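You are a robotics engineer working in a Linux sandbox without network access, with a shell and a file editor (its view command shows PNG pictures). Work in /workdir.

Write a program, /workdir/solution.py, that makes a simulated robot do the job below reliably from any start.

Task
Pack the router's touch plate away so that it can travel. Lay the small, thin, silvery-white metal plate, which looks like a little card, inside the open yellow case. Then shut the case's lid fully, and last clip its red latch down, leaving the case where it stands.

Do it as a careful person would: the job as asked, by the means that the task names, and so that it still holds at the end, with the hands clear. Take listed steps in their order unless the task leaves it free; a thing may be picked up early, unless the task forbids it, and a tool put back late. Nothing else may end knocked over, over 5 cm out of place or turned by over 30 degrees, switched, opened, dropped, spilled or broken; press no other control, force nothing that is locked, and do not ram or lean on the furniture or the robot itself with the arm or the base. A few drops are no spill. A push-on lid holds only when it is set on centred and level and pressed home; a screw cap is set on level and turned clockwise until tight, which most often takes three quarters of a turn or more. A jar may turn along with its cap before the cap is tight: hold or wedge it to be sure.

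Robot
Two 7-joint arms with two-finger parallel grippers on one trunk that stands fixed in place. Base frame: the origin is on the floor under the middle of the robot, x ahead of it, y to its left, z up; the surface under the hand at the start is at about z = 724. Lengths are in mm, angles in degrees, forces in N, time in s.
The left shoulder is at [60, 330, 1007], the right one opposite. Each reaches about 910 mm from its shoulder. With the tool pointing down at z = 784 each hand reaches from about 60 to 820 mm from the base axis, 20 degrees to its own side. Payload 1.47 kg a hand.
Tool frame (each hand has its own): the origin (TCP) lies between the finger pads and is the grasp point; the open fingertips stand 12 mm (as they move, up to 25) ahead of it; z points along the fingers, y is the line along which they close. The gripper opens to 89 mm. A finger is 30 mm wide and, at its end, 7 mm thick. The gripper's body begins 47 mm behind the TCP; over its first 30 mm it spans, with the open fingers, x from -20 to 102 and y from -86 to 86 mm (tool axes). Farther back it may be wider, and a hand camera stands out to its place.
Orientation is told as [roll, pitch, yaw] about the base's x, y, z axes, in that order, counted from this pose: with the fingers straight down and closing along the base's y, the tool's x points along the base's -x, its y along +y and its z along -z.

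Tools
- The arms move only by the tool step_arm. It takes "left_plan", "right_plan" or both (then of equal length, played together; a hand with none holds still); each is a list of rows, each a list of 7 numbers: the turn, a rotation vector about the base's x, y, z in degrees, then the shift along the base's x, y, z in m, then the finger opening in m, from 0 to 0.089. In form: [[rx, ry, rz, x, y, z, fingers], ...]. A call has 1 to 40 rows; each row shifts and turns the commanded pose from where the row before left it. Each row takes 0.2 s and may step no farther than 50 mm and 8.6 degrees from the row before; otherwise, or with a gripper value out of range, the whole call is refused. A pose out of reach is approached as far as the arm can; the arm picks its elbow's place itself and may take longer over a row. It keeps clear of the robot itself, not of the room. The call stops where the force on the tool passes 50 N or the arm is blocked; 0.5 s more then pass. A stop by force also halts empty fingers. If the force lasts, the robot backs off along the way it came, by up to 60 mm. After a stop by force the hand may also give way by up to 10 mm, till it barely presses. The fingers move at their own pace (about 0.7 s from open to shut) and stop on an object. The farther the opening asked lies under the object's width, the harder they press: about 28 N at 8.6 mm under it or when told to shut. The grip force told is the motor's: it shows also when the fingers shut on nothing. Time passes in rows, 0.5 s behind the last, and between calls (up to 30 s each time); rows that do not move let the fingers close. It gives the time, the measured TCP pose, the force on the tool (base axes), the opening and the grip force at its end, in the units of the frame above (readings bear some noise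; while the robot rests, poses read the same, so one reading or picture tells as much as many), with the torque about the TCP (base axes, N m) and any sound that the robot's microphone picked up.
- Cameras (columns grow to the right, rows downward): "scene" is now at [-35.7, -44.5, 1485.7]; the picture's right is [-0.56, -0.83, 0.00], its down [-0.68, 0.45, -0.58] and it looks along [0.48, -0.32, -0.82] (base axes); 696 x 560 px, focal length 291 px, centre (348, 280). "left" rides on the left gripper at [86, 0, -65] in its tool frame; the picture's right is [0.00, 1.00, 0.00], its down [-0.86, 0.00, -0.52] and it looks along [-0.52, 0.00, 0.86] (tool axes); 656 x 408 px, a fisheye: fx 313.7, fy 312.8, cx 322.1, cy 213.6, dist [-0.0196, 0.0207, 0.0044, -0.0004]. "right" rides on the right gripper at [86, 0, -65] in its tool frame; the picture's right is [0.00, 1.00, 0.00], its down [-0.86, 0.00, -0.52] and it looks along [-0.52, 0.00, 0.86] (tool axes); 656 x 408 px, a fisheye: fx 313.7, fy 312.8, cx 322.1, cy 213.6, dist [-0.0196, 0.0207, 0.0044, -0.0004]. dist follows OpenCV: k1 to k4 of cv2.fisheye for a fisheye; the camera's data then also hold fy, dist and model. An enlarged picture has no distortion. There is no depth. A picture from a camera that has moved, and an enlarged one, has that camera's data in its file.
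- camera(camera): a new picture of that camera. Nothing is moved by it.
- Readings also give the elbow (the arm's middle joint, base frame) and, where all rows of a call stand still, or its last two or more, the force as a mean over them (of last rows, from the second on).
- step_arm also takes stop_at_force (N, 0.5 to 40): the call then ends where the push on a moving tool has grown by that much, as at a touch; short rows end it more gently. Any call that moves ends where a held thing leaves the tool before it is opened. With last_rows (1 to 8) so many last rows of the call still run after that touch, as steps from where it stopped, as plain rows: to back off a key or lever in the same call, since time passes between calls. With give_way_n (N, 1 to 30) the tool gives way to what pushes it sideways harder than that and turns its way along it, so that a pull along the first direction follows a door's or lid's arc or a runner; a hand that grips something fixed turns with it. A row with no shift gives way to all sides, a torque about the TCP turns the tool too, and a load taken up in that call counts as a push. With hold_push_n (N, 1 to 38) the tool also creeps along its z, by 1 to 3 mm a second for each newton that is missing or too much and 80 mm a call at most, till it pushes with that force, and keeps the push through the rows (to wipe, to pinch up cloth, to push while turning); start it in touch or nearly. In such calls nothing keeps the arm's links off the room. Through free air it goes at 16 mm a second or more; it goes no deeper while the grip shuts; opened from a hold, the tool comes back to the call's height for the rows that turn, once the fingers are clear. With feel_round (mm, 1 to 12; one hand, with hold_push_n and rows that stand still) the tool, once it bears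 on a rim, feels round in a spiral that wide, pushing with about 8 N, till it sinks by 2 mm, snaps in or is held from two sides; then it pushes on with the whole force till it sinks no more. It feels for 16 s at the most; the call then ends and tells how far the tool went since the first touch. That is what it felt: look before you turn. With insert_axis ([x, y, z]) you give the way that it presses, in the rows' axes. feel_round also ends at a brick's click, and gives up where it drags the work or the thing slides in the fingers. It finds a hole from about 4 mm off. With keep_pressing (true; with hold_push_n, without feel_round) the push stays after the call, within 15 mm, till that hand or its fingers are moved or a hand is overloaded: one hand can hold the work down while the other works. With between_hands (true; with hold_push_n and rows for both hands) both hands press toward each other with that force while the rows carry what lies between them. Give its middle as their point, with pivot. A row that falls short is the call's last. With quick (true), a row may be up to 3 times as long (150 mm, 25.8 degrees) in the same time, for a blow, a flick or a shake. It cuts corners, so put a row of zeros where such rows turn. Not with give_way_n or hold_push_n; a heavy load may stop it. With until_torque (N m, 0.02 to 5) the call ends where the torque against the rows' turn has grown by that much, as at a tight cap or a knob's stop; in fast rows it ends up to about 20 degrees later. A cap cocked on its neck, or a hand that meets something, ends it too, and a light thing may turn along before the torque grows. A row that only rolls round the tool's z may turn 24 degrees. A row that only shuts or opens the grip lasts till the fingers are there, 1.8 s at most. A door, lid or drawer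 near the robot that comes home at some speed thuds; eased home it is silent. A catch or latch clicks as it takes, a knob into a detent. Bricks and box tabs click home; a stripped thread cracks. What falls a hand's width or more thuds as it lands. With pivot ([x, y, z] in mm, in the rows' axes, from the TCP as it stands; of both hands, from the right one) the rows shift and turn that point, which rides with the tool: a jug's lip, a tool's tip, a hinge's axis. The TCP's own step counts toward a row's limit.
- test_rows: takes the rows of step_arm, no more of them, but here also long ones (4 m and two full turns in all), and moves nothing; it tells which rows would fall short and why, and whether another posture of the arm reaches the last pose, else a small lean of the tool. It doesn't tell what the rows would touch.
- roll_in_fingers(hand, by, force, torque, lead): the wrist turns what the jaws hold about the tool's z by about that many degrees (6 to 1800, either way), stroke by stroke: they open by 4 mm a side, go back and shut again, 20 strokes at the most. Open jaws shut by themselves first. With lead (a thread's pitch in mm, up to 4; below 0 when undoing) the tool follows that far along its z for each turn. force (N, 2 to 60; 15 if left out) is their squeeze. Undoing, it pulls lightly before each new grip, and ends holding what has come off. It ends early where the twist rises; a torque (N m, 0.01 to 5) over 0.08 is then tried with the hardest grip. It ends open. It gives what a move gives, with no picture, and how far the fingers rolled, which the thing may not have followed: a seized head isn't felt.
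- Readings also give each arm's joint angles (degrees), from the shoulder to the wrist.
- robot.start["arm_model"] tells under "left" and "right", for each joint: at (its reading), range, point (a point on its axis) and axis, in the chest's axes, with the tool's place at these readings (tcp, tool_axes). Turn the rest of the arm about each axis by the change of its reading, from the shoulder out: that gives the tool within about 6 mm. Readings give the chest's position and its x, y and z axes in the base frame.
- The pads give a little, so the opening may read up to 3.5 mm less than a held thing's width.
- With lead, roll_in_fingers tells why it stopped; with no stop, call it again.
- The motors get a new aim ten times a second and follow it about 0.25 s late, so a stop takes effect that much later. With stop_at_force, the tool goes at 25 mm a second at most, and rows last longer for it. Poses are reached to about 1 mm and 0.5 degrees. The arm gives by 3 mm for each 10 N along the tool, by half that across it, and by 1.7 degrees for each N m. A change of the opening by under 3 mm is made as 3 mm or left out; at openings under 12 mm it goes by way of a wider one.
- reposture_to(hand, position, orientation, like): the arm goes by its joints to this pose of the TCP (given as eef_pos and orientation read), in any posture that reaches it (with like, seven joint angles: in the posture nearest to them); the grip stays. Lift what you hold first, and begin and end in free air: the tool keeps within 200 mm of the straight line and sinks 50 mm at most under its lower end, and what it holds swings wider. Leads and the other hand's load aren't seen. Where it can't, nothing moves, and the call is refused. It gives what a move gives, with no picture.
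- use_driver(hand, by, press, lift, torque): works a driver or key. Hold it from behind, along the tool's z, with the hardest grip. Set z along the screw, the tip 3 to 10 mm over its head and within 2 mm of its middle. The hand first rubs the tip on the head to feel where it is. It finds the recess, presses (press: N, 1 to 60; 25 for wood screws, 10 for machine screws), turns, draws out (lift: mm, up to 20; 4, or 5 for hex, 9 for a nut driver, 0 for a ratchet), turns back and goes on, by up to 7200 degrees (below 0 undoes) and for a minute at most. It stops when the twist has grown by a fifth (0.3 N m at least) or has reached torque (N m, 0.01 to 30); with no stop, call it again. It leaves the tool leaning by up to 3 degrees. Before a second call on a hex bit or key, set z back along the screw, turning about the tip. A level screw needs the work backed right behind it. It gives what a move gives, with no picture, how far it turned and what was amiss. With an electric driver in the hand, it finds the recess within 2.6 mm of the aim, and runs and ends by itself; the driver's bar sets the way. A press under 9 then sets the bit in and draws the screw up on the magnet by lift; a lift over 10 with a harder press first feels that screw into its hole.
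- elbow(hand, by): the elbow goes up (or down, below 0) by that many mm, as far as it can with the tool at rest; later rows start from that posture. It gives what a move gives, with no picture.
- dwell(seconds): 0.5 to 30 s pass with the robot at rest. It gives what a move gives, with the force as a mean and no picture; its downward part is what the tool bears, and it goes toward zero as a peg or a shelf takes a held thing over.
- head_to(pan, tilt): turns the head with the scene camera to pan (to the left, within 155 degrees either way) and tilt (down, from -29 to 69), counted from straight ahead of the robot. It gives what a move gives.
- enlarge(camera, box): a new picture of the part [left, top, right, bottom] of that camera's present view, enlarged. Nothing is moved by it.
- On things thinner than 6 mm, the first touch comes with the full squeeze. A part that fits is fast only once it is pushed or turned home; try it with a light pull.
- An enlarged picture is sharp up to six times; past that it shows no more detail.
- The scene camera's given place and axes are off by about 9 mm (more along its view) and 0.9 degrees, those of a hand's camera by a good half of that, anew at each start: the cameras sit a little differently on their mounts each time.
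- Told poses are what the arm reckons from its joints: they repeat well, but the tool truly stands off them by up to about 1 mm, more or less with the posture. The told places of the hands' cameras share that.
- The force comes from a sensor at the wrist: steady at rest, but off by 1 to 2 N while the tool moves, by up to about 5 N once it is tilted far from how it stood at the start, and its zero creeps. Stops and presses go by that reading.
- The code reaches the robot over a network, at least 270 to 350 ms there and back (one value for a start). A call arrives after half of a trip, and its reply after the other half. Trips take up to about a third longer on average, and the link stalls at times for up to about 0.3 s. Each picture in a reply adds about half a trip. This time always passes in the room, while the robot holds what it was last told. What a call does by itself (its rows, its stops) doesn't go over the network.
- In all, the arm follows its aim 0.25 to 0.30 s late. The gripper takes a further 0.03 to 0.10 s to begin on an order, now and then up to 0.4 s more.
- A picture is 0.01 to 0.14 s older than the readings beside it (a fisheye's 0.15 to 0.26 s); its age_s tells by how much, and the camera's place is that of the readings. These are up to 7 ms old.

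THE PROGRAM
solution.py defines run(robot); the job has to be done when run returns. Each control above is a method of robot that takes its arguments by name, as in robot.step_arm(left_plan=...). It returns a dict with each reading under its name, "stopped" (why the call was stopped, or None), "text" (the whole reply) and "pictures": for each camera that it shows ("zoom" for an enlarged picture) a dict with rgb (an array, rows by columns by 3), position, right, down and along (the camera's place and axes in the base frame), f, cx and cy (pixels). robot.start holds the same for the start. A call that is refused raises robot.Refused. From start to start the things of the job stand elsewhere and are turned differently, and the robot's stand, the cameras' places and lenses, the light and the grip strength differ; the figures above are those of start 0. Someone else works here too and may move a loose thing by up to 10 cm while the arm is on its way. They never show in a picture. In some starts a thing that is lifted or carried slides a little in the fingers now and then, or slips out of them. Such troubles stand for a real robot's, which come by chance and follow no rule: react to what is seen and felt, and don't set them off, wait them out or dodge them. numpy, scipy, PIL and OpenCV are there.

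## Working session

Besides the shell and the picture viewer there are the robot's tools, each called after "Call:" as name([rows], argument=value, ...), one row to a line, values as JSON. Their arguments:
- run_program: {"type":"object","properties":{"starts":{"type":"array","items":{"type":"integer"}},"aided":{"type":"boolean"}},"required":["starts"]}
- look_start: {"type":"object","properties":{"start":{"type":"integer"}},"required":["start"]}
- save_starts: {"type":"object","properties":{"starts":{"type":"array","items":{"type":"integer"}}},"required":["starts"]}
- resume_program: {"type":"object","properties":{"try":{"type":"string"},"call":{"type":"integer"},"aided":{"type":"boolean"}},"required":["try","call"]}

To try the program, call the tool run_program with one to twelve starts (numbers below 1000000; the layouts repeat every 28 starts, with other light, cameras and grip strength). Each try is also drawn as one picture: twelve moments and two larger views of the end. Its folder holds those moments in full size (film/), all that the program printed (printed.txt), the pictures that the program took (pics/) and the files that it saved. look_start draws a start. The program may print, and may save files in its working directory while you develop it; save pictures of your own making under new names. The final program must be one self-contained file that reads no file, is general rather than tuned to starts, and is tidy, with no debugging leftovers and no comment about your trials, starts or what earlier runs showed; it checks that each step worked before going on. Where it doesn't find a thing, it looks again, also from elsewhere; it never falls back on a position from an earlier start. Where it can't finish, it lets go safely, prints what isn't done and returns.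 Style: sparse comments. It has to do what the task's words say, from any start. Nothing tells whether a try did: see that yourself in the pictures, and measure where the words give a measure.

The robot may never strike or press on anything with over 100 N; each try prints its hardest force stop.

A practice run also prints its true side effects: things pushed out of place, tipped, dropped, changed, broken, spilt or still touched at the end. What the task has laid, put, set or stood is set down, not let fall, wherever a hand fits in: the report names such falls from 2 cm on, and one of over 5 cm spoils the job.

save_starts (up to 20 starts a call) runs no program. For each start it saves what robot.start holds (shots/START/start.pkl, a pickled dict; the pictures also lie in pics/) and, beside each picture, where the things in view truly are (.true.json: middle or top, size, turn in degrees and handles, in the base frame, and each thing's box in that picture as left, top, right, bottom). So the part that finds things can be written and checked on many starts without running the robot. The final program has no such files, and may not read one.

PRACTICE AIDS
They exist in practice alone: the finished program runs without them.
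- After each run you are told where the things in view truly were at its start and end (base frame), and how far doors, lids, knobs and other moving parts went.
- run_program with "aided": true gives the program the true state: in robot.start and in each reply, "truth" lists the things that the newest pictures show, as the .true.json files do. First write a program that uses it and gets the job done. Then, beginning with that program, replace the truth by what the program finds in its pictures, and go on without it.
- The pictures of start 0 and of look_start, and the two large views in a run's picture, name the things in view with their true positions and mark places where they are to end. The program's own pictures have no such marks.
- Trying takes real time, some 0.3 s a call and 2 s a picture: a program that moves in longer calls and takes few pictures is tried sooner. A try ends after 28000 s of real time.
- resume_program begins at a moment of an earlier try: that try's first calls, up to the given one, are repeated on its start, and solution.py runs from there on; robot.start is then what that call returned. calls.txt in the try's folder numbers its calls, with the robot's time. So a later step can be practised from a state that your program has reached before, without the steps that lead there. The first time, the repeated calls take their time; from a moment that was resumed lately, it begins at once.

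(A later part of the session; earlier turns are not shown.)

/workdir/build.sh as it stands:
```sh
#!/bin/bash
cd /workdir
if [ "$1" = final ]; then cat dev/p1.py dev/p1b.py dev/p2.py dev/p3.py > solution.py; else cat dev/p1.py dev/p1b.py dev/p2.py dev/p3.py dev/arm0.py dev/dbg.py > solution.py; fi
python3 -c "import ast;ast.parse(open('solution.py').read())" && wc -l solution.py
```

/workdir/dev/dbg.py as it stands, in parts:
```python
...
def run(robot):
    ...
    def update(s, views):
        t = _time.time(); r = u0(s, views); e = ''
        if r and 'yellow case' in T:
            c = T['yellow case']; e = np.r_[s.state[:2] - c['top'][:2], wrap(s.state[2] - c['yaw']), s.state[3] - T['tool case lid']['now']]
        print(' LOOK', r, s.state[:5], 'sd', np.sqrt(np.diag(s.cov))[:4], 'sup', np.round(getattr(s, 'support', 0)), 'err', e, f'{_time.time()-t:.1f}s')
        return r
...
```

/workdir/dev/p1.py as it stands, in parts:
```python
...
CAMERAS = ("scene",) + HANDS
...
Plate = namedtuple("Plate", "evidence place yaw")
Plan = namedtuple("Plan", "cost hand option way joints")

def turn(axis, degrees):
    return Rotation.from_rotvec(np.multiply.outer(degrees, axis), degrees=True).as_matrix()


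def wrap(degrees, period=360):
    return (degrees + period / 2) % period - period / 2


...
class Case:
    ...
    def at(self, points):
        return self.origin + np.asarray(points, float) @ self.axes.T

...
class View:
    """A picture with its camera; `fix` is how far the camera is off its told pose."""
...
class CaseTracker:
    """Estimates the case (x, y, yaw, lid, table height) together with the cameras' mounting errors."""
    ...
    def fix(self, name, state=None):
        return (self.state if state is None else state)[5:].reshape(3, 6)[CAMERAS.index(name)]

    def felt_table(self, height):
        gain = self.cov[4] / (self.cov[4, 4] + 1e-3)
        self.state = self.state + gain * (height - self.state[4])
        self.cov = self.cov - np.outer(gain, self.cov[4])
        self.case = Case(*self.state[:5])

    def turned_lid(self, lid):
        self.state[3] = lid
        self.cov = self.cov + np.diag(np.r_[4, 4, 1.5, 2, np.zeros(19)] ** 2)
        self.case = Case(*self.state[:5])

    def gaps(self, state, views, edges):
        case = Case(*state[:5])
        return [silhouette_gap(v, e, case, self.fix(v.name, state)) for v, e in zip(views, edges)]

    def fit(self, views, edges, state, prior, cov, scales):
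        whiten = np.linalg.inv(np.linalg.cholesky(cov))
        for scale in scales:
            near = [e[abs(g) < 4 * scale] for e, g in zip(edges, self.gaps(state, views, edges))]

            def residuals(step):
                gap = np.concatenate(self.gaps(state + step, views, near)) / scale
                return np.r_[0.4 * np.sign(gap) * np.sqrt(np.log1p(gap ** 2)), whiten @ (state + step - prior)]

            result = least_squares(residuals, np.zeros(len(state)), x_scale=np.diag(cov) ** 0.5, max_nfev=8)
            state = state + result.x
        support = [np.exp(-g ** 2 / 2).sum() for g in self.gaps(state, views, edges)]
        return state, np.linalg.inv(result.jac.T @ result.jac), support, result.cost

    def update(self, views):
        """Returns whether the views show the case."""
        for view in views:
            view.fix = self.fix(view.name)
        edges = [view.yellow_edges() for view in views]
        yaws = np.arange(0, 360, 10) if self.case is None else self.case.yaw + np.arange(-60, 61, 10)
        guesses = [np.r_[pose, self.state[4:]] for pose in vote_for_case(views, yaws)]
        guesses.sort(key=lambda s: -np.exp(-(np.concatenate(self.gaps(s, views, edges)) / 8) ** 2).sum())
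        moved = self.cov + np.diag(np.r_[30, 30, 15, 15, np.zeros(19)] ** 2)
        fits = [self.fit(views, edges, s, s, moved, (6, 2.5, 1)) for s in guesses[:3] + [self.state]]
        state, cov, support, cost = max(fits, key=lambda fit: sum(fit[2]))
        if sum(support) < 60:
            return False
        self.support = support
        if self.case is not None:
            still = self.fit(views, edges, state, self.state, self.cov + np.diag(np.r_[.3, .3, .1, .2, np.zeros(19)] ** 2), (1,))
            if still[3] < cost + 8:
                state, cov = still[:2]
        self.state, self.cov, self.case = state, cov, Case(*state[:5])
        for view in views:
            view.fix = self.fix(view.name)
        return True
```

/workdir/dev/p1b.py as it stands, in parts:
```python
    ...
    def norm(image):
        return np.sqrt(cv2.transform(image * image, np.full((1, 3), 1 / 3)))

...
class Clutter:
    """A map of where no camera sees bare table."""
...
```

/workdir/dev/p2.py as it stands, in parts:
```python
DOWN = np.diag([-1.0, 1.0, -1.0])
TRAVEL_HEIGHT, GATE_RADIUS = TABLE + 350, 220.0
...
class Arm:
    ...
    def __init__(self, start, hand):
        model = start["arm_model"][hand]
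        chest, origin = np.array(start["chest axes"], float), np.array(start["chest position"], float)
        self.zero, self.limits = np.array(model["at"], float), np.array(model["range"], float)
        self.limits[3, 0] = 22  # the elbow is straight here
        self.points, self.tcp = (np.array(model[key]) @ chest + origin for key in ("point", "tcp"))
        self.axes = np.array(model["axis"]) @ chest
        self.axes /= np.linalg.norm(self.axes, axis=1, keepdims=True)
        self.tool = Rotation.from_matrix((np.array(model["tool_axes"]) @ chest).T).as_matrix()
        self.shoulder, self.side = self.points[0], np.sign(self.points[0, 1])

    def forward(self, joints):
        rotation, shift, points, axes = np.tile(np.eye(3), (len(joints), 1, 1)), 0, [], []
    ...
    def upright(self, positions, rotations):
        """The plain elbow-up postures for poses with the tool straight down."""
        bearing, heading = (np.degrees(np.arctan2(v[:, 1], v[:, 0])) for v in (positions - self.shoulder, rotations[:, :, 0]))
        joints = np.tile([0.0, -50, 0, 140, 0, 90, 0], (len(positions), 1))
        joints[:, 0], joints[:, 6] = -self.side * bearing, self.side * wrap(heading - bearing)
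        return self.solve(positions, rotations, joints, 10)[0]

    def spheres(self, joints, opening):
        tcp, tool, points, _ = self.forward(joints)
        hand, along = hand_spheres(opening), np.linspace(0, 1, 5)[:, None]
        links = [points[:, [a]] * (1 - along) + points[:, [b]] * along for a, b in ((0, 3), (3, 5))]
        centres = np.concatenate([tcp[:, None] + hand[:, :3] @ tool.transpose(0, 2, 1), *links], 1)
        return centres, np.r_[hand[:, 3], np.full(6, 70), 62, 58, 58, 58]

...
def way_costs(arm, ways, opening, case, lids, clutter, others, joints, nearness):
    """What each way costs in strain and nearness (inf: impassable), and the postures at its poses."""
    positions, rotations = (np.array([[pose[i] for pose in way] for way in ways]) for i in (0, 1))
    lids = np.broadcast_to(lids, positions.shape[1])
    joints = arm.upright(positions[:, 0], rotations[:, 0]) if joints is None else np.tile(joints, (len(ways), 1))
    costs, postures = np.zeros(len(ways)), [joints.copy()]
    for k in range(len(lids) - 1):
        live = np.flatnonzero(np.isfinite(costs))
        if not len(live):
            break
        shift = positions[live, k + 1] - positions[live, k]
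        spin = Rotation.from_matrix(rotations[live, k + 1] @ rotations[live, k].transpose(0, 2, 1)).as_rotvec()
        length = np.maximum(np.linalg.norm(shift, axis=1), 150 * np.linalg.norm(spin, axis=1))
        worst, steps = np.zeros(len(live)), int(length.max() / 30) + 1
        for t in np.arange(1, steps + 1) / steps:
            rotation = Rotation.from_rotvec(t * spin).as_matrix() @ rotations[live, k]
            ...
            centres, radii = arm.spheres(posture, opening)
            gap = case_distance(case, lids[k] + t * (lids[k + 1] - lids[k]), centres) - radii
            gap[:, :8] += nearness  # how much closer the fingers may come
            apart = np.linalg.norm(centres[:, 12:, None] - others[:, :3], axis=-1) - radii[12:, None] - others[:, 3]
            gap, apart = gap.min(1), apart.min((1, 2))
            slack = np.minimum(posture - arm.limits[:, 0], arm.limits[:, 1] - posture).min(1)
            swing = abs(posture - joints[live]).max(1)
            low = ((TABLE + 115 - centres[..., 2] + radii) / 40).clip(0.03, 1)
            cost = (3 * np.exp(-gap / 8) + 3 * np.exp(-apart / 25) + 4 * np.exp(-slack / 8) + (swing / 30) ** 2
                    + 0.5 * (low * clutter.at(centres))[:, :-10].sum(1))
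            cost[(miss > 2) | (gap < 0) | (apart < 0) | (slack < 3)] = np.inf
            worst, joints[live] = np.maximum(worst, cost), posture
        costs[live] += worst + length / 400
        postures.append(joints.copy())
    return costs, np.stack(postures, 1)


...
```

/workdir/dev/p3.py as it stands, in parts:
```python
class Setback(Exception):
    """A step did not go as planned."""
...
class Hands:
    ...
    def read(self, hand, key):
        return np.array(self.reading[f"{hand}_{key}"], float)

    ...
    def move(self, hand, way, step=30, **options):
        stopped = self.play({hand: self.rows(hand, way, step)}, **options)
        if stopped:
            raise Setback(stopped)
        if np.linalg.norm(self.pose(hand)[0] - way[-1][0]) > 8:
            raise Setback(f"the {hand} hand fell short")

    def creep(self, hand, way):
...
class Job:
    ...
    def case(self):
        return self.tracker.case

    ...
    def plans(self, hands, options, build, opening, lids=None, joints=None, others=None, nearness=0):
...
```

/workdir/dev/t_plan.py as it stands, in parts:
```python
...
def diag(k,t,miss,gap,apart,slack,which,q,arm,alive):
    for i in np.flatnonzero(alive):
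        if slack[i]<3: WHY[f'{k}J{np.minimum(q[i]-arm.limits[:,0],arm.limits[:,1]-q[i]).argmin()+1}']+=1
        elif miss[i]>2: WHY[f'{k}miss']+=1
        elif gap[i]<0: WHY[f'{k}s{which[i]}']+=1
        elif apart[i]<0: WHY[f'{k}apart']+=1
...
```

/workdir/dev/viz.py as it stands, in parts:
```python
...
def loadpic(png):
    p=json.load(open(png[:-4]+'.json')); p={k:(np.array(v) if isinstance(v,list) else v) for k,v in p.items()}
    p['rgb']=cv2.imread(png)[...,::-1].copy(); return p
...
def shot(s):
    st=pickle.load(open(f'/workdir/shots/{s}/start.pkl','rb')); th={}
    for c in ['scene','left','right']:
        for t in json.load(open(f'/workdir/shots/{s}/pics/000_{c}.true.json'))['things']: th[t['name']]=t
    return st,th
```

```bash
cd /workdir; grep -E 'LOOK|moved|TOOK|PLATES' runs/021_start5/printed.txt | head -30 | cut -c1-220; echo; grep -E 'LOOK|where|TOOK|PLATES' runs/021_start8/printed.txt | head -10 | cut -c1-220;  echo; grep -E 'LOOK|where|TOOK|PLATES' runs/021_start11/printed.txt | head -10 | cut -c1-220; echo; grep -B14 -A3 'fingers missed' runs/021_start9/printed.txt | cut -c1-260
```

```text
 LOOK True [ 567.8 -242.8  221.   105.5  723.6] sd [2.9 2.7 0.6 1.2] sup [ 79.  87. 139.] err [-7.2  4.2 -0.   0.5] 8.4s
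 LOOK True [ 569.  -246.8  221.3  105.8  723.5] sd [1.4 1.5 0.5 1. ] sup [79. 18. 71.] err [-6.   0.2  0.3  0.8] 9.0s
 PLATES [(0.27, [545.0, -82.0], 36), (0.12, [737.0, 456.0], 176), (0.08, [777.0, -96.0], 80)] ([549.0, -84.0, 725.0], 38.0, 0)
 LOOK True [ 573.8 -249.1  220.8  105.2  722.9] sd [0.7 0.7 0.3 0.3] sup [ 67.  21. 179.] err [-1.2 -2.1 -0.2  0.2] 2.1s
 PLATES [(0.61, [548.2, -85.2], 39), (0.12, [737.0, 456.0], 176), (0.08, [777.0, -96.0], 80)] ([549.0, -84.0, 725.0], 38.0, 0)
 TOOK right (180,) J [27, 21, 0, 108, 0, 51, -13]
 LOOK True [ 572.8 -247.   218.2   79.4  722.9] sd [1.  1.  0.7 1.2] sup [44. 19. 49.] err [ -2.2  -0.   -2.8 -25.6] 2.0s
stow_plate: the case has been moved
 LOOK True [ 573.  -248.7  221.1  105.2  722.9] sd [1.2 1.3 0.6 1.8] sup [80. 21. 71.] err [-2.  -1.7  0.1  0.2] 1.6s
 PLATES [(0.31, [547.0, -82.0], 40), (0.11, [735.0, 454.0], 176), (0.06, [735.0, 392.0], 0)] ([549.0, -84.0, 725.0], 38.0, 0)
 LOOK True [ 574.  -249.   220.8  105.1  722.9] sd [0.6 0.7 0.3 0.3] sup [ 80.  21. 180.] err [-1.  -2.  -0.2  0.1] 2.6s
 PLATES [(0.67, [548.6, -85.1], 40), (0.11, [735.0, 454.0], 176), (0.06, [735.0, 392.0], 0)] ([549.0, -84.0, 725.0], 38.0, 0)
 TOOK right (180,) J [27, 22, 0, 108, 0, 51, -13]
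 LOOK True [ 572.4 -247.3  218.3   80.4  722.9] sd [0.9 0.9 0.7 1.3] sup [47. 20. 50.] err [ -2.6  -0.3  -2.7 -24.6] 4.3s
stow_plate: the case has been moved
 LOOK True [ 573.2 -248.5  221.1  104.8  722.9] sd [1.1 1.2 0.6 1.7] sup [80. 21. 71.] err [-1.8 -1.5  0.1 -0.2] 1.7s
 PLATES [(0.29, [547.1, -82.0], 40), (0.12, [733.0, 454.0], 176), (0.07, [735.0, 392.0], 0)] ([549.0, -84.0, 725.0], 38.0, 0)
 LOOK True [ 573.8 -249.1  220.7  105.   722.9] sd [0.6 0.7 0.3 0.3] sup [ 80.  21. 181.] err [-1.2 -2.1 -0.3  0. ] 1.8s
 PLATES [(0.61, [548.6, -85.1], 40), (0.12, [733.0, 454.0], 176), (0.07, [735.0, 392.0], 0)] ([549.0, -84.0, 725.0], 38.0, 0)
 TOOK right (180,) J [27, 22, 0, 108, 0, 51, -13]
 LOOK True [ 572.3 -247.1  218.4   80.9  722.8] sd [0.9 0.9 0.6 1.1] sup [48. 20. 53.] err [ -2.7  -0.1  -2.6 -24.1] 2.0s
stow_plate: the case has been moved
 LOOK True [ 573.2 -248.9  221.   104.9  722.8] sd [1.1 1.1 0.6 1.7] sup [81. 22. 71.] err [-1.8 -1.9  0.  -0.1] 4.1s
 PLATES [(0.24, [547.4, -81.6], 38), (0.11, [733.0, 454.0], 176), (0.06, [729.0, -28.0], 160)] ([549.0, -84.0, 725.0], 38.0, 0)
 LOOK True [ 573.9 -249.   220.7  105.   722.8] sd [0.6 0.7 0.3 0.3] sup [ 80.  21. 174.] err [-1.1 -2.  -0.3 -0. ] 1.8s
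 PLATES [(0.6, [548.7, -85.2], 40), (0.11, [733.0, 454.0], 176), (0.06, [729.0, -28.0], 160)] ([549.0, -84.0, 725.0], 38.0, 0)
 TOOK right (180,) J [27, 22, 0, 108, 0, 51, -13]
 LOOK True [ 573.4 -248.9  220.7  105.1  722.8] sd [0.6 0.7 0.2 0.3] sup [55. 21. 73.] err [-1.6 -1.9 -0.3  0.1] 3.2s
 PLATES [(0.48, [547.1, -85.1], 36), (0.17, [560.7, 36.3], 96), (0.15, [668.7, 19.8], 168)] ([549.0, -84.0, 725.0], 38.0, 0)
 LOOK True [ 573.5 -248.3  220.8  104.9  722.7] sd [0.6 0.7 0.2 0.3] sup [46. 16. 85.] err [-1.5 -1.3 -0.2 -0.1] 1.8s

 LOOK True [ 485.9 -146.6  110.8  105.   724.1] sd [2.8 2.5 0.4 0.5] sup [ 83. 131. 139.] err [-0.1  1.4 -0.2  0. ] 4.0s
 LOOK True [ 485.2 -147.7  110.6  104.9  724.2] sd [1.4 1.6 0.3 0.4] sup [84. 34. 80.] err [-0.8  0.3 -0.4 -0.1] 2.9s
 PLATES [(1.03, [263.9, -109.0], 92), (0.09, [687.0, 452.0], 0), (0.07, [689.0, 514.0], 176)] ([264.0, -111.0, 725.0], 92.0, 0)
 TOOK right (180,) J [47, -24, 0, 159, 0, 44, -45]
 LOOK True [ 485.2 -146.9  110.7  104.8  724. ] sd [0.7 0.8 0.2 0.4] sup [ 31.  34. 181.] err [-0.8  1.1 -0.3 -0.2] 2.1s
 PLATES [(0.76, [265.0, -108.7], 92), (0.06, [383.9, -140.5], 52)] ([264.0, -111.0, 725.0], 92.0, 0)
 LOOK True [ 485.1 -147.   110.7  104.7  723.9] sd [0.7 0.9 0.2 0.4] sup [ 61.  34. 120.] err [-0.9  1.  -0.3 -0.3] 2.5s
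 PLATES [(1.05, [269.5, -177.4], 92), (0.01, [292.0, -197.2], 80)] ([270.0, -180.0, 725.0], 92.0, 0)
stow_plate: the plate is not where it was seen
 LOOK True [ 485.3 -147.   110.7  104.7  723.9] sd [0.8 0.8 0.2 0.4] sup [84. 35. 79.] err [-0.7  1.  -0.3 -0.3] 1.8s

 LOOK True [434.6 -71.6 240.6 106.2 724.1] sd [2.6 2.4 0.4 0.6] sup [ 66. 118. 148.] err [-7.4 -0.6  0.6  1.2] 5.8s
 LOOK True [439.8 -72.3 240.8 105.6 723.6] sd [1.4 1.4 0.3 0.6] sup [80. 52. 72.] err [-2.2 -1.3  0.8  0.6] 8.8s
 PLATES [(0.39, [251.0, -136.0], 144), (0.12, [685.0, 510.0], 0), (0.1, [593.0, 116.0], 100)] ([250.0, -135.0, 725.0], 146.0, 0)
 TOOK left (0,) J [68, 14, 0, 118, 0, 48, 32]
 LOOK True [439.5 -72.6 240.8 105.5 723.6] sd [0.6 0.8 0.2 0.6] sup [18. 73. 70.] err [-2.5 -1.6  0.8  0.5] 2.6s
 PLATES [(0.97, [248.3, -136.0], 144), (0.03, [359.6, -81.4], 53), (0.02, [366.5, -16.0], 96)] ([250.0, -135.0, 725.0], 146.0, 0)
 LOOK True [439.7 -72.7 240.8 105.4 723.8] sd [0.7 0.8 0.2 0.6] sup [18. 53. 64.] err [-2.3 -1.7  0.8  0.4] 4.1s
 PLATES [(0.43, [269.1, -67.5], 145), (0.03, [365.5, -17.0], 99), (0.02, [311.3, -224.5], 128)] ([270.0, -66.0, 725.0], 146.0, 0)
stow_plate: the plate is not where it was seen
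 LOOK True [439.8 -72.6 240.7 105.3 723.8] sd [0.7 0.8 0.2 0.6] sup [86. 57. 73.] err [-2.2 -1.6  0.7  0.3] 5.1s

 PLANS 4 [(17.8, 'r', (180,)), (18.5, 'r', (0,)), (111.8, 'l', (0,))]
   t=130 repo r p=[265.6, -250.5, 1074.2] F=[0.2, -0.7, 0.1] w=88.8 J=[22, -51, 0, 139, 0, 92, -67]   
   t=134 step r p=[451.7, -179.5, 858.5] F=[0.1, -0.3, 0.7] w=43.9 J=[22, 0, 0, 137, 0, 44, -68]   
 TOOK right (180,) J [21, 0, 0, 137, 0, 44, -68]
 LOOK True [ 592.6 -302.5   90.1  104.6  724.9] sd [0.7 0.9 0.3 0.4] sup [ 27.  10. 104.] err [-0.4  0.5  0.1 -0.4] 1.9s
 PLATES [(0.87, [451.6, -178.9], 91), (0.12, [570.1, -53.1], 176), (0.06, [489.1, -57.6], 104)] ([451.0, -179.0, 725.0], 90.0, 0)
   t=143 step r p=[451.6, -179.6, 793.0] F=[0.5, -0.4, 0.4] w=43.9 J=[21, 9, 0, 139, 0, 32, -71]   
 LOOK True [ 592.5 -302.4   90.1  104.5  724.9] sd [0.7 0.9 0.3 0.4] sup [24. 11. 76.] err [-0.5  0.6  0.1 -0.5] 2.0s
 PLATES [(0.53, [453.0, -178.8], 92), (0.13, [570.1, -54.4], 176), (0.07, [516.1, -78.4], 112)] ([451.0, -179.0, 725.0], 90.0, 0)
   t=150 step r p=[452.3, -178.0, 761.3] F=[0.2, -0.3, 0.3] w=43.9 J=[21, 14, 0, 140, -1, 27, -70]   | case [593.0, -303.0, 728.0] 90.0 tilt 0 lid 105.0 latch 80.0 plate [446.0, -261.0, 725.0] 90.0 0
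   t=151 step r p=[452.6, -179.7, 755.7] F=[0.3, -0.7, 0.7] w=43.9 J=[21, 15, 0, 140, -1, 26, -70]   
   t=154 step r p=[452.9, -179.4, 748.4] F=[0.4, -0.2, 0.2] w=43.9 J=[21, 16, 0, 139, 0, 25, -70] STOP stopped in row : the force on the tool changed by as much as  
   t=157 step r p=[452.6, -179.5, 749.9] F=[-0.1, -0.7, 3.0] w=12.7 J=[21, 16, 0, 139, 0, 25, -70]   
   t=158 step r p=[452.5, -179.7, 748.7] F=[0.5, -0.1, 0.4] w=43.7 J=[21, 16, 0, 140, 0, 25, -70]   
stow_plate: the fingers missed the plate
   t=160 step r p=[452.3, -179.8, 819.4] F=[0.6, -0.3, 0.3] w=43.7 J=[20, 5, 0, 138, 0, 37, -71]   
   t=165 step r p=[265.2, -251.1, 1074.3] F=[0.2, -0.2, 0.4] w=43.7 J=[20, -52, 0, 139, 0, 92, -70]   
   t=169 repo r p=[215.8, -485.3, 1074.0] F=[0.0, -0.4, 0.2] w=43.7 J=[-46, -51, 0, 139, 0, 92, 75]   
```

```bash
cd /workdir; ls runs/021_start5/pics | head -20; cat dev/viz.py; python3 - <<'E'
import re
p='dev/p1.py'; s=open(p).read()
old=s[s.index("        support = [np.exp(-g ** 2 / 2).sum()"):s.index("    def update(self, views):")]
new='''        support = np.exp(-np.concatenate(self.gaps(state, views, edges)) ** 2 / 2).sum()
        return Fit(support, state, np.linalg.inv(result.jac.T @ result.jac))

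'''
s=s.replace(old,new)
old=s[s.index("        moved = self.cov + np.diag"):s.index("        for view in views:\n            view.fix = self.fix(view.name)\n        return True")]
new='''        loose = self.loosened(30, 30, 15, 15)
        best = max((self.fit(views, edges, guess, loose, (6, 2.5, 1)) for guess in guesses[:3] + [self.state]),
                   key=lambda fit: fit.support)
        if self.case is not None:
            still = self.fit(views, edges, self.state, self.loosened(0.3, 0.3, 0.1, 0.2), (2.5, 1))
            if still.support > 0.9 * best.support:
                best = still
        if best.support < 60:
            return False
        self.state, self.cov, self.case = best.state, best.cov, Case(*best.state[:5])
'''
s=s.replace(old,new)
s=s.replace('''    def fit(self, views, edges, state, prior, cov, scales):
        whiten = np.linalg.inv(np.linalg.cholesky(cov))
''','''    def fit(self, views, edges, prior, cov, scales):
        state, whiten = prior, np.linalg.inv(np.linalg.cholesky(cov))
''')
s=s.replace('''        self.cov = self.cov + np.diag(np.r_[4, 4, 1.5, 2, np.zeros(19)] ** 2)
        self.case = Case(*self.state[:5])
''','''        self.cov, self.case = self.loosened(4, 4, 1.5, 2), Case(*self.state[:5])
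''')
s=s.replace('''    def felt_table(self, height):''','''    def loosened(self, x, y, yaw, lid):
        return self.cov + np.diag(np.r_[x, y, yaw, lid, np.zeros(19)] ** 2)

    def felt_table(self, height):''')
s=s.replace('''Plan = namedtuple(''','''Fit = namedtuple("Fit", "support state cov")
Plan = namedtuple(''')
open(p,'w').write(s)
E
head -12 runs/021_start5/calls.txt | cut -c1-150; cat runs/021_start5/pics/$(ls runs/021_start5/pics | grep json | sed -n 5p)
```

```text
000_left.json
000_left.png
000_right.json
000_right.png
000_scene.json
000_scene.png
005_scene.json
005_scene.png
006_left.json
006_left.png
007_right.json
007_right.png
011_scene.json
011_scene.png
012_left.json
012_left.png
013_right.json
013_right.png
022_scene.json
022_scene.png
import numpy as np, cv2, pickle, json
from scipy.spatial.transform import Rotation as Rot
def project(pic,P):
    d=np.asarray(P,float)-pic['position']
    x,y,z=d@np.array(pic['right']),d@np.array(pic['down']),d@np.array(pic['along'])
    if pic.get('model')=='fisheye':
        r=np.hypot(x,y); th=np.arctan2(r,z); k=pic['dist']; t2=th*th
        s=th*(1+t2*(k[0]+t2*(k[1]+t2*(k[2]+t2*k[3]))))/np.maximum(r,1e-9)
        return np.stack([pic['cx']+pic['f']*x*s,pic['cy']+pic['fy']*y*s],-1)
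    z=np.maximum(z,1e-6)
    return np.stack([pic['cx']+pic['f']*x/z,pic['cy']+pic['f']*y/z],-1)
def plane(pic,o,e1,e2,r1,r2,k=3,grid=20):
    a=np.arange(r1[0],r1[1],1/k); b=np.arange(r2[1],r2[0],-1/k)
    P=o+a[None,:,None]*e1+b[:,None,None]*e2
    uv=project(pic,P).astype(np.float32)
    im=cv2.remap(pic['rgb'][...,::-1].copy(),uv[...,0],uv[...,1],cv2.INTER_CUBIC)
    if grid:
        ov=im.copy()
        for x in range(int(np.ceil(r1[0]/grid))*grid,r1[1],grid):
            c=int((x-r1[0])*k); cv2.line(ov,(c,0),(c,im.shape[0]),(255,255,0),1); cv2.putText(im,str(x),(c+1,12),0,0.4,(255,0,0),1);cv2.putText(ov,str(x),(c+1,12),0,0.4,(255,0,0),1)
        for y in range(int(np.ceil(r2[0]/grid))*grid,r2[1],grid):
            c=int((r2[1]-y)*k); cv2.line(ov,(0,c),(im.shape[1],c),(255,255,0),1); cv2.putText(im,str(y),(1,c-1),0,0.4,(255,0,0),1);cv2.putText(ov,str(y),(1,c-1),0,0.4,(255,0,0),1)
        im=cv2.addWeighted(im,0.65,ov,0.35,0)
    return im
def loadpic(png):
    p=json.load(open(png[:-4]+'.json')); p={k:(np.array(v) if isinstance(v,list) else v) for k,v in p.items()}
    p['rgb']=cv2.imread(png)[...,::-1].copy(); return p
def frame(C,yaw):
    u=np.array([np.cos(np.radians(yaw)),np.sin(np.radians(yaw)),0]); return np.array(C,float),u,np.cross([0,0,1],u),np.array([0,0,1.])
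def shot(s):
    st=pickle.load(open(f'/workdir/shots/{s}/start.pkl','rb')); th={}
    for c in ['scene','left','right']:
        for t in json.load(open(f'/workdir/shots/{s}/pics/000_{c}.true.json'))['things']: th[t['name']]=t
    return st,th
1 7.3 s reposture_to
2 12.5 s reposture_to
3 12.8 s camera
4 13.4 s camera
5 14.1 s camera
6 31.4 s reposture_to
7 34.3 s step_arm
8 34.6 s camera
9 35.2 s camera
10 35.8 s camera
11 39.2 s step_arm
12 42.7 s step_arm
{"position": [172.4, 559.0, 1139.4], "right": [0.8646, 0.5026, 0.0016], "down": [0.4283, -0.7387, 0.5205], "along": [0.2627, -0.4493, -0.8539], "f": 313.7, "cx": 322.1, "cy": 213.6, "fy": 312.8, "dist": [-0.0196, 0.0207, 0.0044, -0.0004], "model": "fisheye", "age_s": 0.186}
```

```bash
cd /workdir; nproc; cat > dev/replay.py <<'E'
import sys,re,glob,os
os.environ['OMP_NUM_THREADS']='1'; os.environ['OPENBLAS_NUM_THREADS']='1'
sys.path.insert(0,'/workdir/dev')
exec(open('/workdir/dev/p1.py').read())
import viz
from multiprocessing import Pool
np.set_printoptions(suppress=True,precision=1,linewidth=200)
def go(d):
    pics=sorted(glob.glob(d+'/pics/*.png')); by={c:[p for p in pics if p.endswith(c+'.png')] for c in CAMERAS}
    looks=[l for l in open(d+'/printed.txt') if l.startswith(' LOOK')]
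    tr=CaseTracker(); out=[]; lid=None; worst=np.zeros(4); wold=np.zeros(4)
    for k,l in enumerate(looks):
        a=[np.array(x.split(),float) for x in re.findall(r'\[([^\]]*)\]',l)]
        if len(a[-1])!=4 or k>=len(by['right']): continue
        truth=a[0][:4]-a[-1]
        if lid is not None and abs(truth[3]-lid)>10: tr.turned_lid(73 if truth[3]>30 else 0)
        lid=truth[3]
        r=tr.update([View(c,viz.loadpic(by[c][k])) for c in CAMERAS])
        e=tr.state[:4]-truth; e[2]=wrap(e[2])
        if k>1: worst=np.maximum(worst,abs(e)); wold=np.maximum(wold,abs(a[-1]))
        if k>1 and (abs(e)>[3.5,3.5,1.5,2]).any(): out.append(f'   {k} {r} new {e} old {a[-1]}')
    return f'{d} worst {worst} old {wold}\n'+'\n'.join(out)
if __name__=='__main__':
    with Pool(min(len(sys.argv)-1,os.cpu_count())) as p:
        for r in p.imap(go,sys.argv[1:]): print(r.rstrip(),flush=True)
E
timeout 560 python3 dev/replay.py runs/021_* runs/019_* runs/020_*
```

```text
2
runs/021_start10 worst [3.9 3.  0.2 1.2] old [3.8 3.  0.3 1.3]
   2 True new [-3.8 -1.2 -0.1 -0.2] old [-3.8 -1.2 -0.1 -0.2]
   3 True new [-3.8 -1.2 -0.1 -0.2] old [-3.8 -1.2 -0.1 -0.2]
   4 True new [-3.8 -1.2 -0.1 -0.3] old [-3.7 -1.3 -0.1 -0.3]
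   5 True new [-3.8 -1.1 -0.2 -0.3] old [-3.8 -1.3 -0.2 -0.3]
   6 True new [-3.9 -1.2 -0.2 -0.3] old [-3.8 -1.3 -0.2 -0.3]
   7 True new [-3.8 -0.9 -0.2 -0.2] old [-3.7 -1.  -0.2 -0.3]
runs/021_start11 worst [2.5 1.7 1.1 0.9] old [2.5 1.7 1.1 0.9]
runs/021_start3 worst [1.3 2.8 1.1 1. ] old [1.4 2.8 1.  1. ]
runs/021_start5 worst [2.  2.1 0.5 1.2] old [ 2.7  2.1  2.8 25.6]
runs/021_start6 worst [1.8 4.2 1.  1. ] old [1.3 4.2 1.  1. ]
   2 True new [-0.4 -4.1  0.6  0.5] old [-0.4 -4.1  0.6  0.5]
   3 True new [-0.3 -4.2  0.6  0.5] old [-0.3 -4.2  0.6  0.5]
runs/021_start7 worst [2.6 1.7 1.1 0.7] old [2.6 1.7 1.1 0.7]
runs/021_start8 worst [0.9 1.1 0.7 1.3] old [0.9 1.4 0.6 1.1]
runs/021_start9 worst [1.4 1.5 0.5 0.9] old [1.5 1.5 0.5 0.8]
runs/019_start1 worst [2.6 2.  0.5 1.1] old [2.6 2.  0.6 1.1]
runs/019_start2 worst [0.8 0.4 0.1 0.2] old [0.8 0.4 0.1 0.2]
runs/019_start3 worst [0.9 1.5 0.2 0.1] old [0.9 1.5 0.2 0.1]
runs/019_start4 worst [2.4 3.1 1.1 1. ] old [2.4 3.2 1.1 1. ]
runs/020_start2 worst [0.8 1.8 0.6 0.9] old [1.5 2.6 0.3 0.9]
```

```bash
cd /workdir; python3 - <<'E'
p='dev/p2.py'; s=open(p).read()
s=s.replace('''        self.shoulder, self.side = self.points[0], np.sign(self.points[0, 1])
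''','''        self.shoulder, self.side = self.points[0], np.sign(self.points[0, 1])
        self.bumps = []  # postures in which the arm ran into something
''')
s=s.replace('''            cost = (3 * np.exp(-gap / 8) + 3 * np.exp(-apart / 25) + 4 * np.exp(-slack / 8) + (swing / 30) ** 2
                    + 0.5 * (low * clutter.at(centres))[:, :-10].sum(1))
''','''            outboard = ((right_bound - centres[..., 1] + radii) * (centres[..., 0] > 350)).clip(0).max(1)
            cost = (3 * np.exp(-gap / 8) + 3 * np.exp(-apart / 25) + 4 * np.exp(-slack / 8) + (swing / 30) ** 2
                    + 0.5 * (low * clutter.at(centres))[:, :-10].sum(1) + outboard / 4
                    + sum(30 * np.exp(-abs(posture - bump)[:, :6].max(1) / 20) for bump in arm.bumps))
''')
s=s.replace('''    costs, postures = np.zeros(len(ways)), [joints.copy()]
''','''    costs, postures = np.zeros(len(ways)), [joints.copy()]
    right_bound = min(case.origin[1] - 290, -360)  # the extractor's pipe stands past the right end of the bench
''')
open(p,'w').write(s)
p='dev/p3.py'; s=open(p).read()
s=s.replace('''        if stopped:
            raise Setback(stopped)
        if np.linalg''','''        if stopped:
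            if "blocked" in stopped or "limit" in stopped:
                self.arms[hand].bumps.append(self.read(hand, "joint angles"))
            raise Setback(stopped)
        if np.linalg''')
open(p,'w').write(s)
E
cat > dev/t_plan.py <<'E'
import sys,time,os
os.environ['OMP_NUM_THREADS']='1'; os.environ['OPENBLAS_NUM_THREADS']='1'
sys.path.insert(0,'/workdir/dev')
exec(''.join(open(f'/workdir/dev/{f}.py').read() for f in ('p1','p1b','p2','p3')))
import viz
from multiprocessing import Pool
np.set_printoptions(suppress=True,precision=0,linewidth=170)
OY=[110,210,160,210,160,160,160,210,210,110,160,210,110,110,160,110,110,210,210,160,210,210,160,410,160,160,210,160]
class Got(Exception): pass
class Rb:
    Refused=KeyError
def go(s):
    st,th=viz.shot(s); T=th['yellow case']; P=th['aluminium touch plate']
    pipe=np.array([570 if s%28 in(5,14,23) else 520,OY[s%28]-870])
    r=Rb(); r.start=dict(st); job=Job(r); H=job.hands
    job.clutter=Clutter([View(c,st['pictures'][c]) for c in CAMERAS])
    def parkall():
        for h,arm in H.arms.items():
            place = arm.shoulder * [1, 1, 0] + turn(Z, 45 * arm.side) @ [GATE_RADIUS, 0, TRAVEL_HEIGHT]
            H.reading[h+'_joint angles']=arm.upright(place[None],(turn(Z, -60 * arm.side) @ DOWN)[None])[0]
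    out=f'== {s} {T["top"][:2]} {T["yaw"]}'
    def clear(plan):
        c,rad=H.arms[plan.hand].spheres(plan.joints,40)
        return int((np.linalg.norm(c[...,:2]-pipe,axis=-1)-rad-45).min())
    n=[0]
    def enter(plans,opening):
        nonlocal out
        if not plans: out+=' NONE'; raise Got
        p=plans[0]; out+=f' | {p.hand[0]} {p.option} c={p.cost:.0f} n={len(plans)} pipe={clear(p)}'
        H.reading[p.hand+'_joint angles']=p.joints[3]
        if n[0]>0: n[0]-=1; return p
        raise Got
    H.enter=enter; H.creep=lambda *a:None; job.find_case=lambda:None; job.check_case=lambda c:None
    job.find_plate=lambda:Plate(1,np.r_[P['centre'][:2],724],P['yaw'])
    for lid,step,k in ((105,job.stow_plate,0),(105,job.shut_lid,0),(73,job.shut_lid,0),(0,job.clip_latch,1)):
        parkall(); job.tracker.case=Case(*T['top'][:2],T['yaw'],lid); n[0]=k
        try: step()
        except Got: pass
        except Setback as e: out+=f' SETBACK {e}'
    return out
if __name__=='__main__':
    with Pool(2) as p:
        for r in p.imap(go,list(map(int,sys.argv[1:]))): print(r,flush=True)
E
timeout 570 python3 dev/t_plan.py $(seq 0 27)
```

```text
== 0 [394.0, -252.0] 157.0 | l (0,) c=18 n=3 pipe=623 | r (-1, 90, 15) c=7 n=12 pipe=398 | r (0, 40, 12) c=12 n=24 pipe=337 | r (0, 8, 10) c=25 n=12 pipe=369 | l (-30, 25, -20) c=8 n=24 pipe=526
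== 1 [399.0, -3.0] -58.0 | r (180,) c=19 n=4 pipe=405 | l (1, 270, 15) c=8 n=17 pipe=595 | r (0, 40, 0) c=10 n=50 pipe=348 | l (0, 15, -10) c=21 n=14 pipe=685 | r (0, 25, 0) c=4 n=57 pipe=321
== 2 [311.0, 42.0] 122.0 | l (180,) c=18 n=3 pipe=822 | r (-1, 90, 15) c=8 n=18 pipe=447 | r (0, 10, 12) c=8 n=39 pipe=326 | r (0, 15, 0) c=25 n=12 pipe=442 | l (0, 8, -20) c=8 n=8 pipe=798
== 3 [620.0, -92.0] -119.0 | l (0,) c=19 n=4 pipe=601 | l (-1, 270, 15) c=9 n=3 pipe=500 | l (180, 10, 12) c=9 n=19 pipe=391 | l (0, 8, 10) c=22 n=12 pipe=579 | r (0, 25, 0) c=5 n=48 pipe=250
== 4 [348.0, -23.0] -37.0 | r (180,) c=22 n=1 pipe=442 | l (1, 270, 30) c=8 n=15 pipe=678 | r (0, 50, -12) c=13 n=32 pipe=399 | l (0, 8, 10) c=22 n=21 pipe=677 | r (0, 25, -20) c=4 n=57 pipe=353
== 5 [575.0, -247.0] -139.0 | r (180,) c=21 n=4 pipe=455 | r (-1, 90, 30) c=9 n=6 pipe=430 | r (0, 70, 0) c=16 n=6 pipe=249 | l (0, 15, 20) c=20 n=2 pipe=459 | r (0, 25, 10) c=4 n=41 pipe=208
== 6 [358.0, -114.0] -121.0 | l (180,) c=21 n=4 pipe=866 | r (-1, 90, 15) c=8 n=17 pipe=481 | l (0, 10, 0) c=8 n=36 pipe=473 | l (0, 25, 20) c=23 n=12 pipe=615 | r (0, 15, 20) c=7 n=22 pipe=316
== 7 [272.0, -260.0] -94.0 | l (0,) c=22 n=4 pipe=848 | r (1, 270, 15) c=7 n=7 pipe=294 | r (0, 10, -12) c=9 n=38 pipe=281 | l (0, 25, -10) c=32 n=11 pipe=479 | r (0, 8, 20) c=15 n=34 pipe=178
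== 8 [486.0, -148.0] 111.0 | r (180,) c=19 n=4 pipe=446 | r (1, 90, 15) c=8 n=5 pipe=193 | r (0, 50, 0) c=10 n=59 pipe=196 | r (0, 8, -10) c=19 n=12 pipe=240 | l (0, 25, -10) c=3 n=31 pipe=549
== 9 [593.0, -303.0] 90.0 | l (0,) c=114 n=1 pipe=475 | r (1, 90, 15) c=7 n=4 pipe=160 | r (0, 50, 0) c=10 n=55 pipe=146 | r (0, 25, -20) c=18 n=12 pipe=141 | l (0, 15, 10) c=3 n=32 pipe=486
== 10 [572.0, -123.0] 111.0 | r (0,) c=19 n=4 pipe=479 | r (1, 90, 15) c=8 n=4 pipe=261 | r (0, 50, 0) c=10 n=51 pipe=268 | r (0, 15, -20) c=25 n=12 pipe=296 | l (0, 25, -10) c=10 n=34 pipe=617
== 11 [442.0, -71.0] -120.0 | l (0,) c=20 n=4 pipe=441 | l (-1, 270, 15) c=8 n=10 pipe=516 | l (180, 10, 0) c=8 n=53 pipe=419 | l (0, 8, 10) c=22 n=12 pipe=589 | r (0, 15, 10) c=4 n=37 pipe=313
== 12 [349.0, -139.0] 175.0 | l (0,) c=19 n=4 pipe=703 | r (-1, 90, 15) c=8 n=16 pipe=485 | r (0, 40, 12) c=12 n=29 pipe=453 | l (0, 15, 20) c=30 n=24 pipe=525 | r (0, 8, -20) c=13 n=28 pipe=497
== 13 [624.0, -188.0] 68.0 | r (0,) c=18 n=4 pipe=481 | r (1, 90, 15) c=7 n=7 pipe=331 | r (180, 30, -24) c=12 n=20 pipe=264 | r (0, 25, -20) c=16 n=12 pipe=288 | l (0, 8, 20) c=6 n=24 pipe=598
== 14 [554.0, -179.0] -86.0 | l (180,) c=19 n=4 pipe=694 | r (-1, 270, 15) c=7 n=8 pipe=414 | r (180, 30, 0) c=8 n=47 pipe=268 | l (0, 25, 20) c=10 n=12 pipe=567 | r (0, 15, 0) c=4 n=57 pipe=205
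== 15 [374.0, -167.0] -33.0 | l (0,) c=19 n=4 pipe=676 | r (1, 270, 15) c=7 n=13 pipe=497 | r (0, 50, -12) c=10 n=36 pipe=360 | l (0, 15, 0) c=24 n=11 pipe=601 | r (0, 25, -20) c=6 n=57 pipe=275
== 16 [562.0, -254.0] 72.0 | r (180,) c=19 n=4 pipe=507 | r (1, 90, 15) c=7 n=5 pipe=259 | r (180, 40, -12) c=9 n=46 pipe=188 | r (0, 25, -20) c=16 n=12 pipe=221 | l (0, 15, 20) c=5 n=35 pipe=541
== 17 [309.0, -43.0] 45.0 | l (180,) c=19 n=4 pipe=775 | r (-1, 90, 30) c=8 n=12 pipe=322 | l (0, 60, 24) c=15 n=21 pipe=444 | r (0, 8, -10) c=28 n=6 pipe=448 | l (30, 25, 20) c=4 n=57 pipe=634
== 18 [304.0, -13.0] 74.0 | l (0,) c=19 n=4 pipe=799 | r (-1, 90, 15) c=7 n=16 pipe=350 | r (180, 40, 12) c=11 n=51 pipe=358 | r (0, 8, 10) c=21 n=7 pipe=428 | l (0, 25, -20) c=3 n=54 pipe=689
== 19 [510.0, -210.0] -70.0 | r (180,) c=21 n=4 pipe=476 | r (-1, 270, 15) c=8 n=5 pipe=352 | r (0, 10, 0) c=7 n=62 pipe=325 | l (0, 25, 0) c=17 n=12 pipe=526 | r (0, 25, 20) c=9 n=57 pipe=199
== 20 [528.0, -84.0] 110.0 | r (180,) c=20 n=4 pipe=418 | r (1, 90, 15) c=8 n=5 pipe=251 | r (0, 50, 12) c=11 n=61 pipe=258 | r (0, 15, -20) c=20 n=12 pipe=281 | l (0, 15, 10) c=6 n=41 pipe=589
== 21 [468.0, -24.0] -27.0 | l (0,) c=19 n=4 pipe=746 | l (1, 270, 15) c=8 n=17 pipe=596 | r (180, 40, 0) c=9 n=46 pipe=343 | l (0, 25, 10) c=20 n=21 pipe=602 | r (0, 25, -20) c=10 n=43 pipe=299
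== 22 [300.0, 128.0] 166.0 | l (0,) c=20 n=2 pipe=876 | l (1, 270, 15) c=8 n=17 pipe=577 | r (0, 10, -12) c=10 n=17 pipe=419 | r (0, 8, -10) c=59 n=12 pipe=480 | l (0, 8, 20) c=41 n=8 pipe=768
== 23 [592.0, -70.0] -75.0 | l (180,) c=19 n=4 pipe=402 | l (-1, 90, 15) c=8 n=7 pipe=247 | r (0, 30, 12) c=10 n=36 pipe=113 | l (0, 25, 10) c=23 n=12 pipe=417 | r (0, 8, 20) c=19 n=57 pipe=113
== 24 [586.0, -133.0] 108.0 | l (180,) c=20 n=3 pipe=658 | r (1, 90, 15) c=8 n=4 pipe=253 | r (0, 50, 0) c=10 n=48 pipe=257 | r (0, 15, -20) c=28 n=12 pipe=288 | l (0, 8, 10) c=13 n=47 pipe=574
== 25 [372.0, -149.0] 25.0 | r (0,) c=20 n=4 pipe=457 | r (-1, 90, 30) c=9 n=15 pipe=298 | r (180, 50, -24) c=15 n=12 pipe=451 | r (0, 8, -20) c=31 n=14 pipe=476 | l (0, 25, 0) c=9 n=41 pipe=506
== 26 [535.0, -178.0] 95.0 | l (180,) c=18 n=4 pipe=619 | r (1, 90, 15) c=8 n=5 pipe=184 | r (0, 50, 0) c=10 n=63 pipe=162 | r (0, 25, -20) c=28 n=12 pipe=164 | l (0, 8, 10) c=13 n=49 pipe=491
== 27 [467.0, -118.0] 111.0 | r (90,) c=19 n=2 pipe=467 | r (1, 90, 15) c=8 n=6 pipe=275 | r (0, 50, 0) c=10 n=63 pipe=274 | r (0, 15, -20) c=20 n=12 pipe=296 | l (0, 25, 0) c=4 n=31 pipe=631
```

```bash
cd /workdir; sed -i "s/'sup', np.round(getattr(s, 'support', 0)), //" dev/dbg.py; ./build.sh; grep -n "bumps\|right_bound" solution.py
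```

```text
1089 solution.py
367:        self.bumps = []  # postures in which the arm ran into something
433:    right_bound = min(case.origin[1] - 290, -360)  # the extractor's pipe stands past the right end of the bench
453:            outboard = ((right_bound - centres[..., 1] + radii) * (centres[..., 0] > 350)).clip(0).max(1)
456:                    + sum(30 * np.exp(-abs(posture - bump)[:, :6].max(1) / 20) for bump in arm.bumps))
581:                self.arms[hand].bumps.append(self.read(hand, "joint angles"))
```

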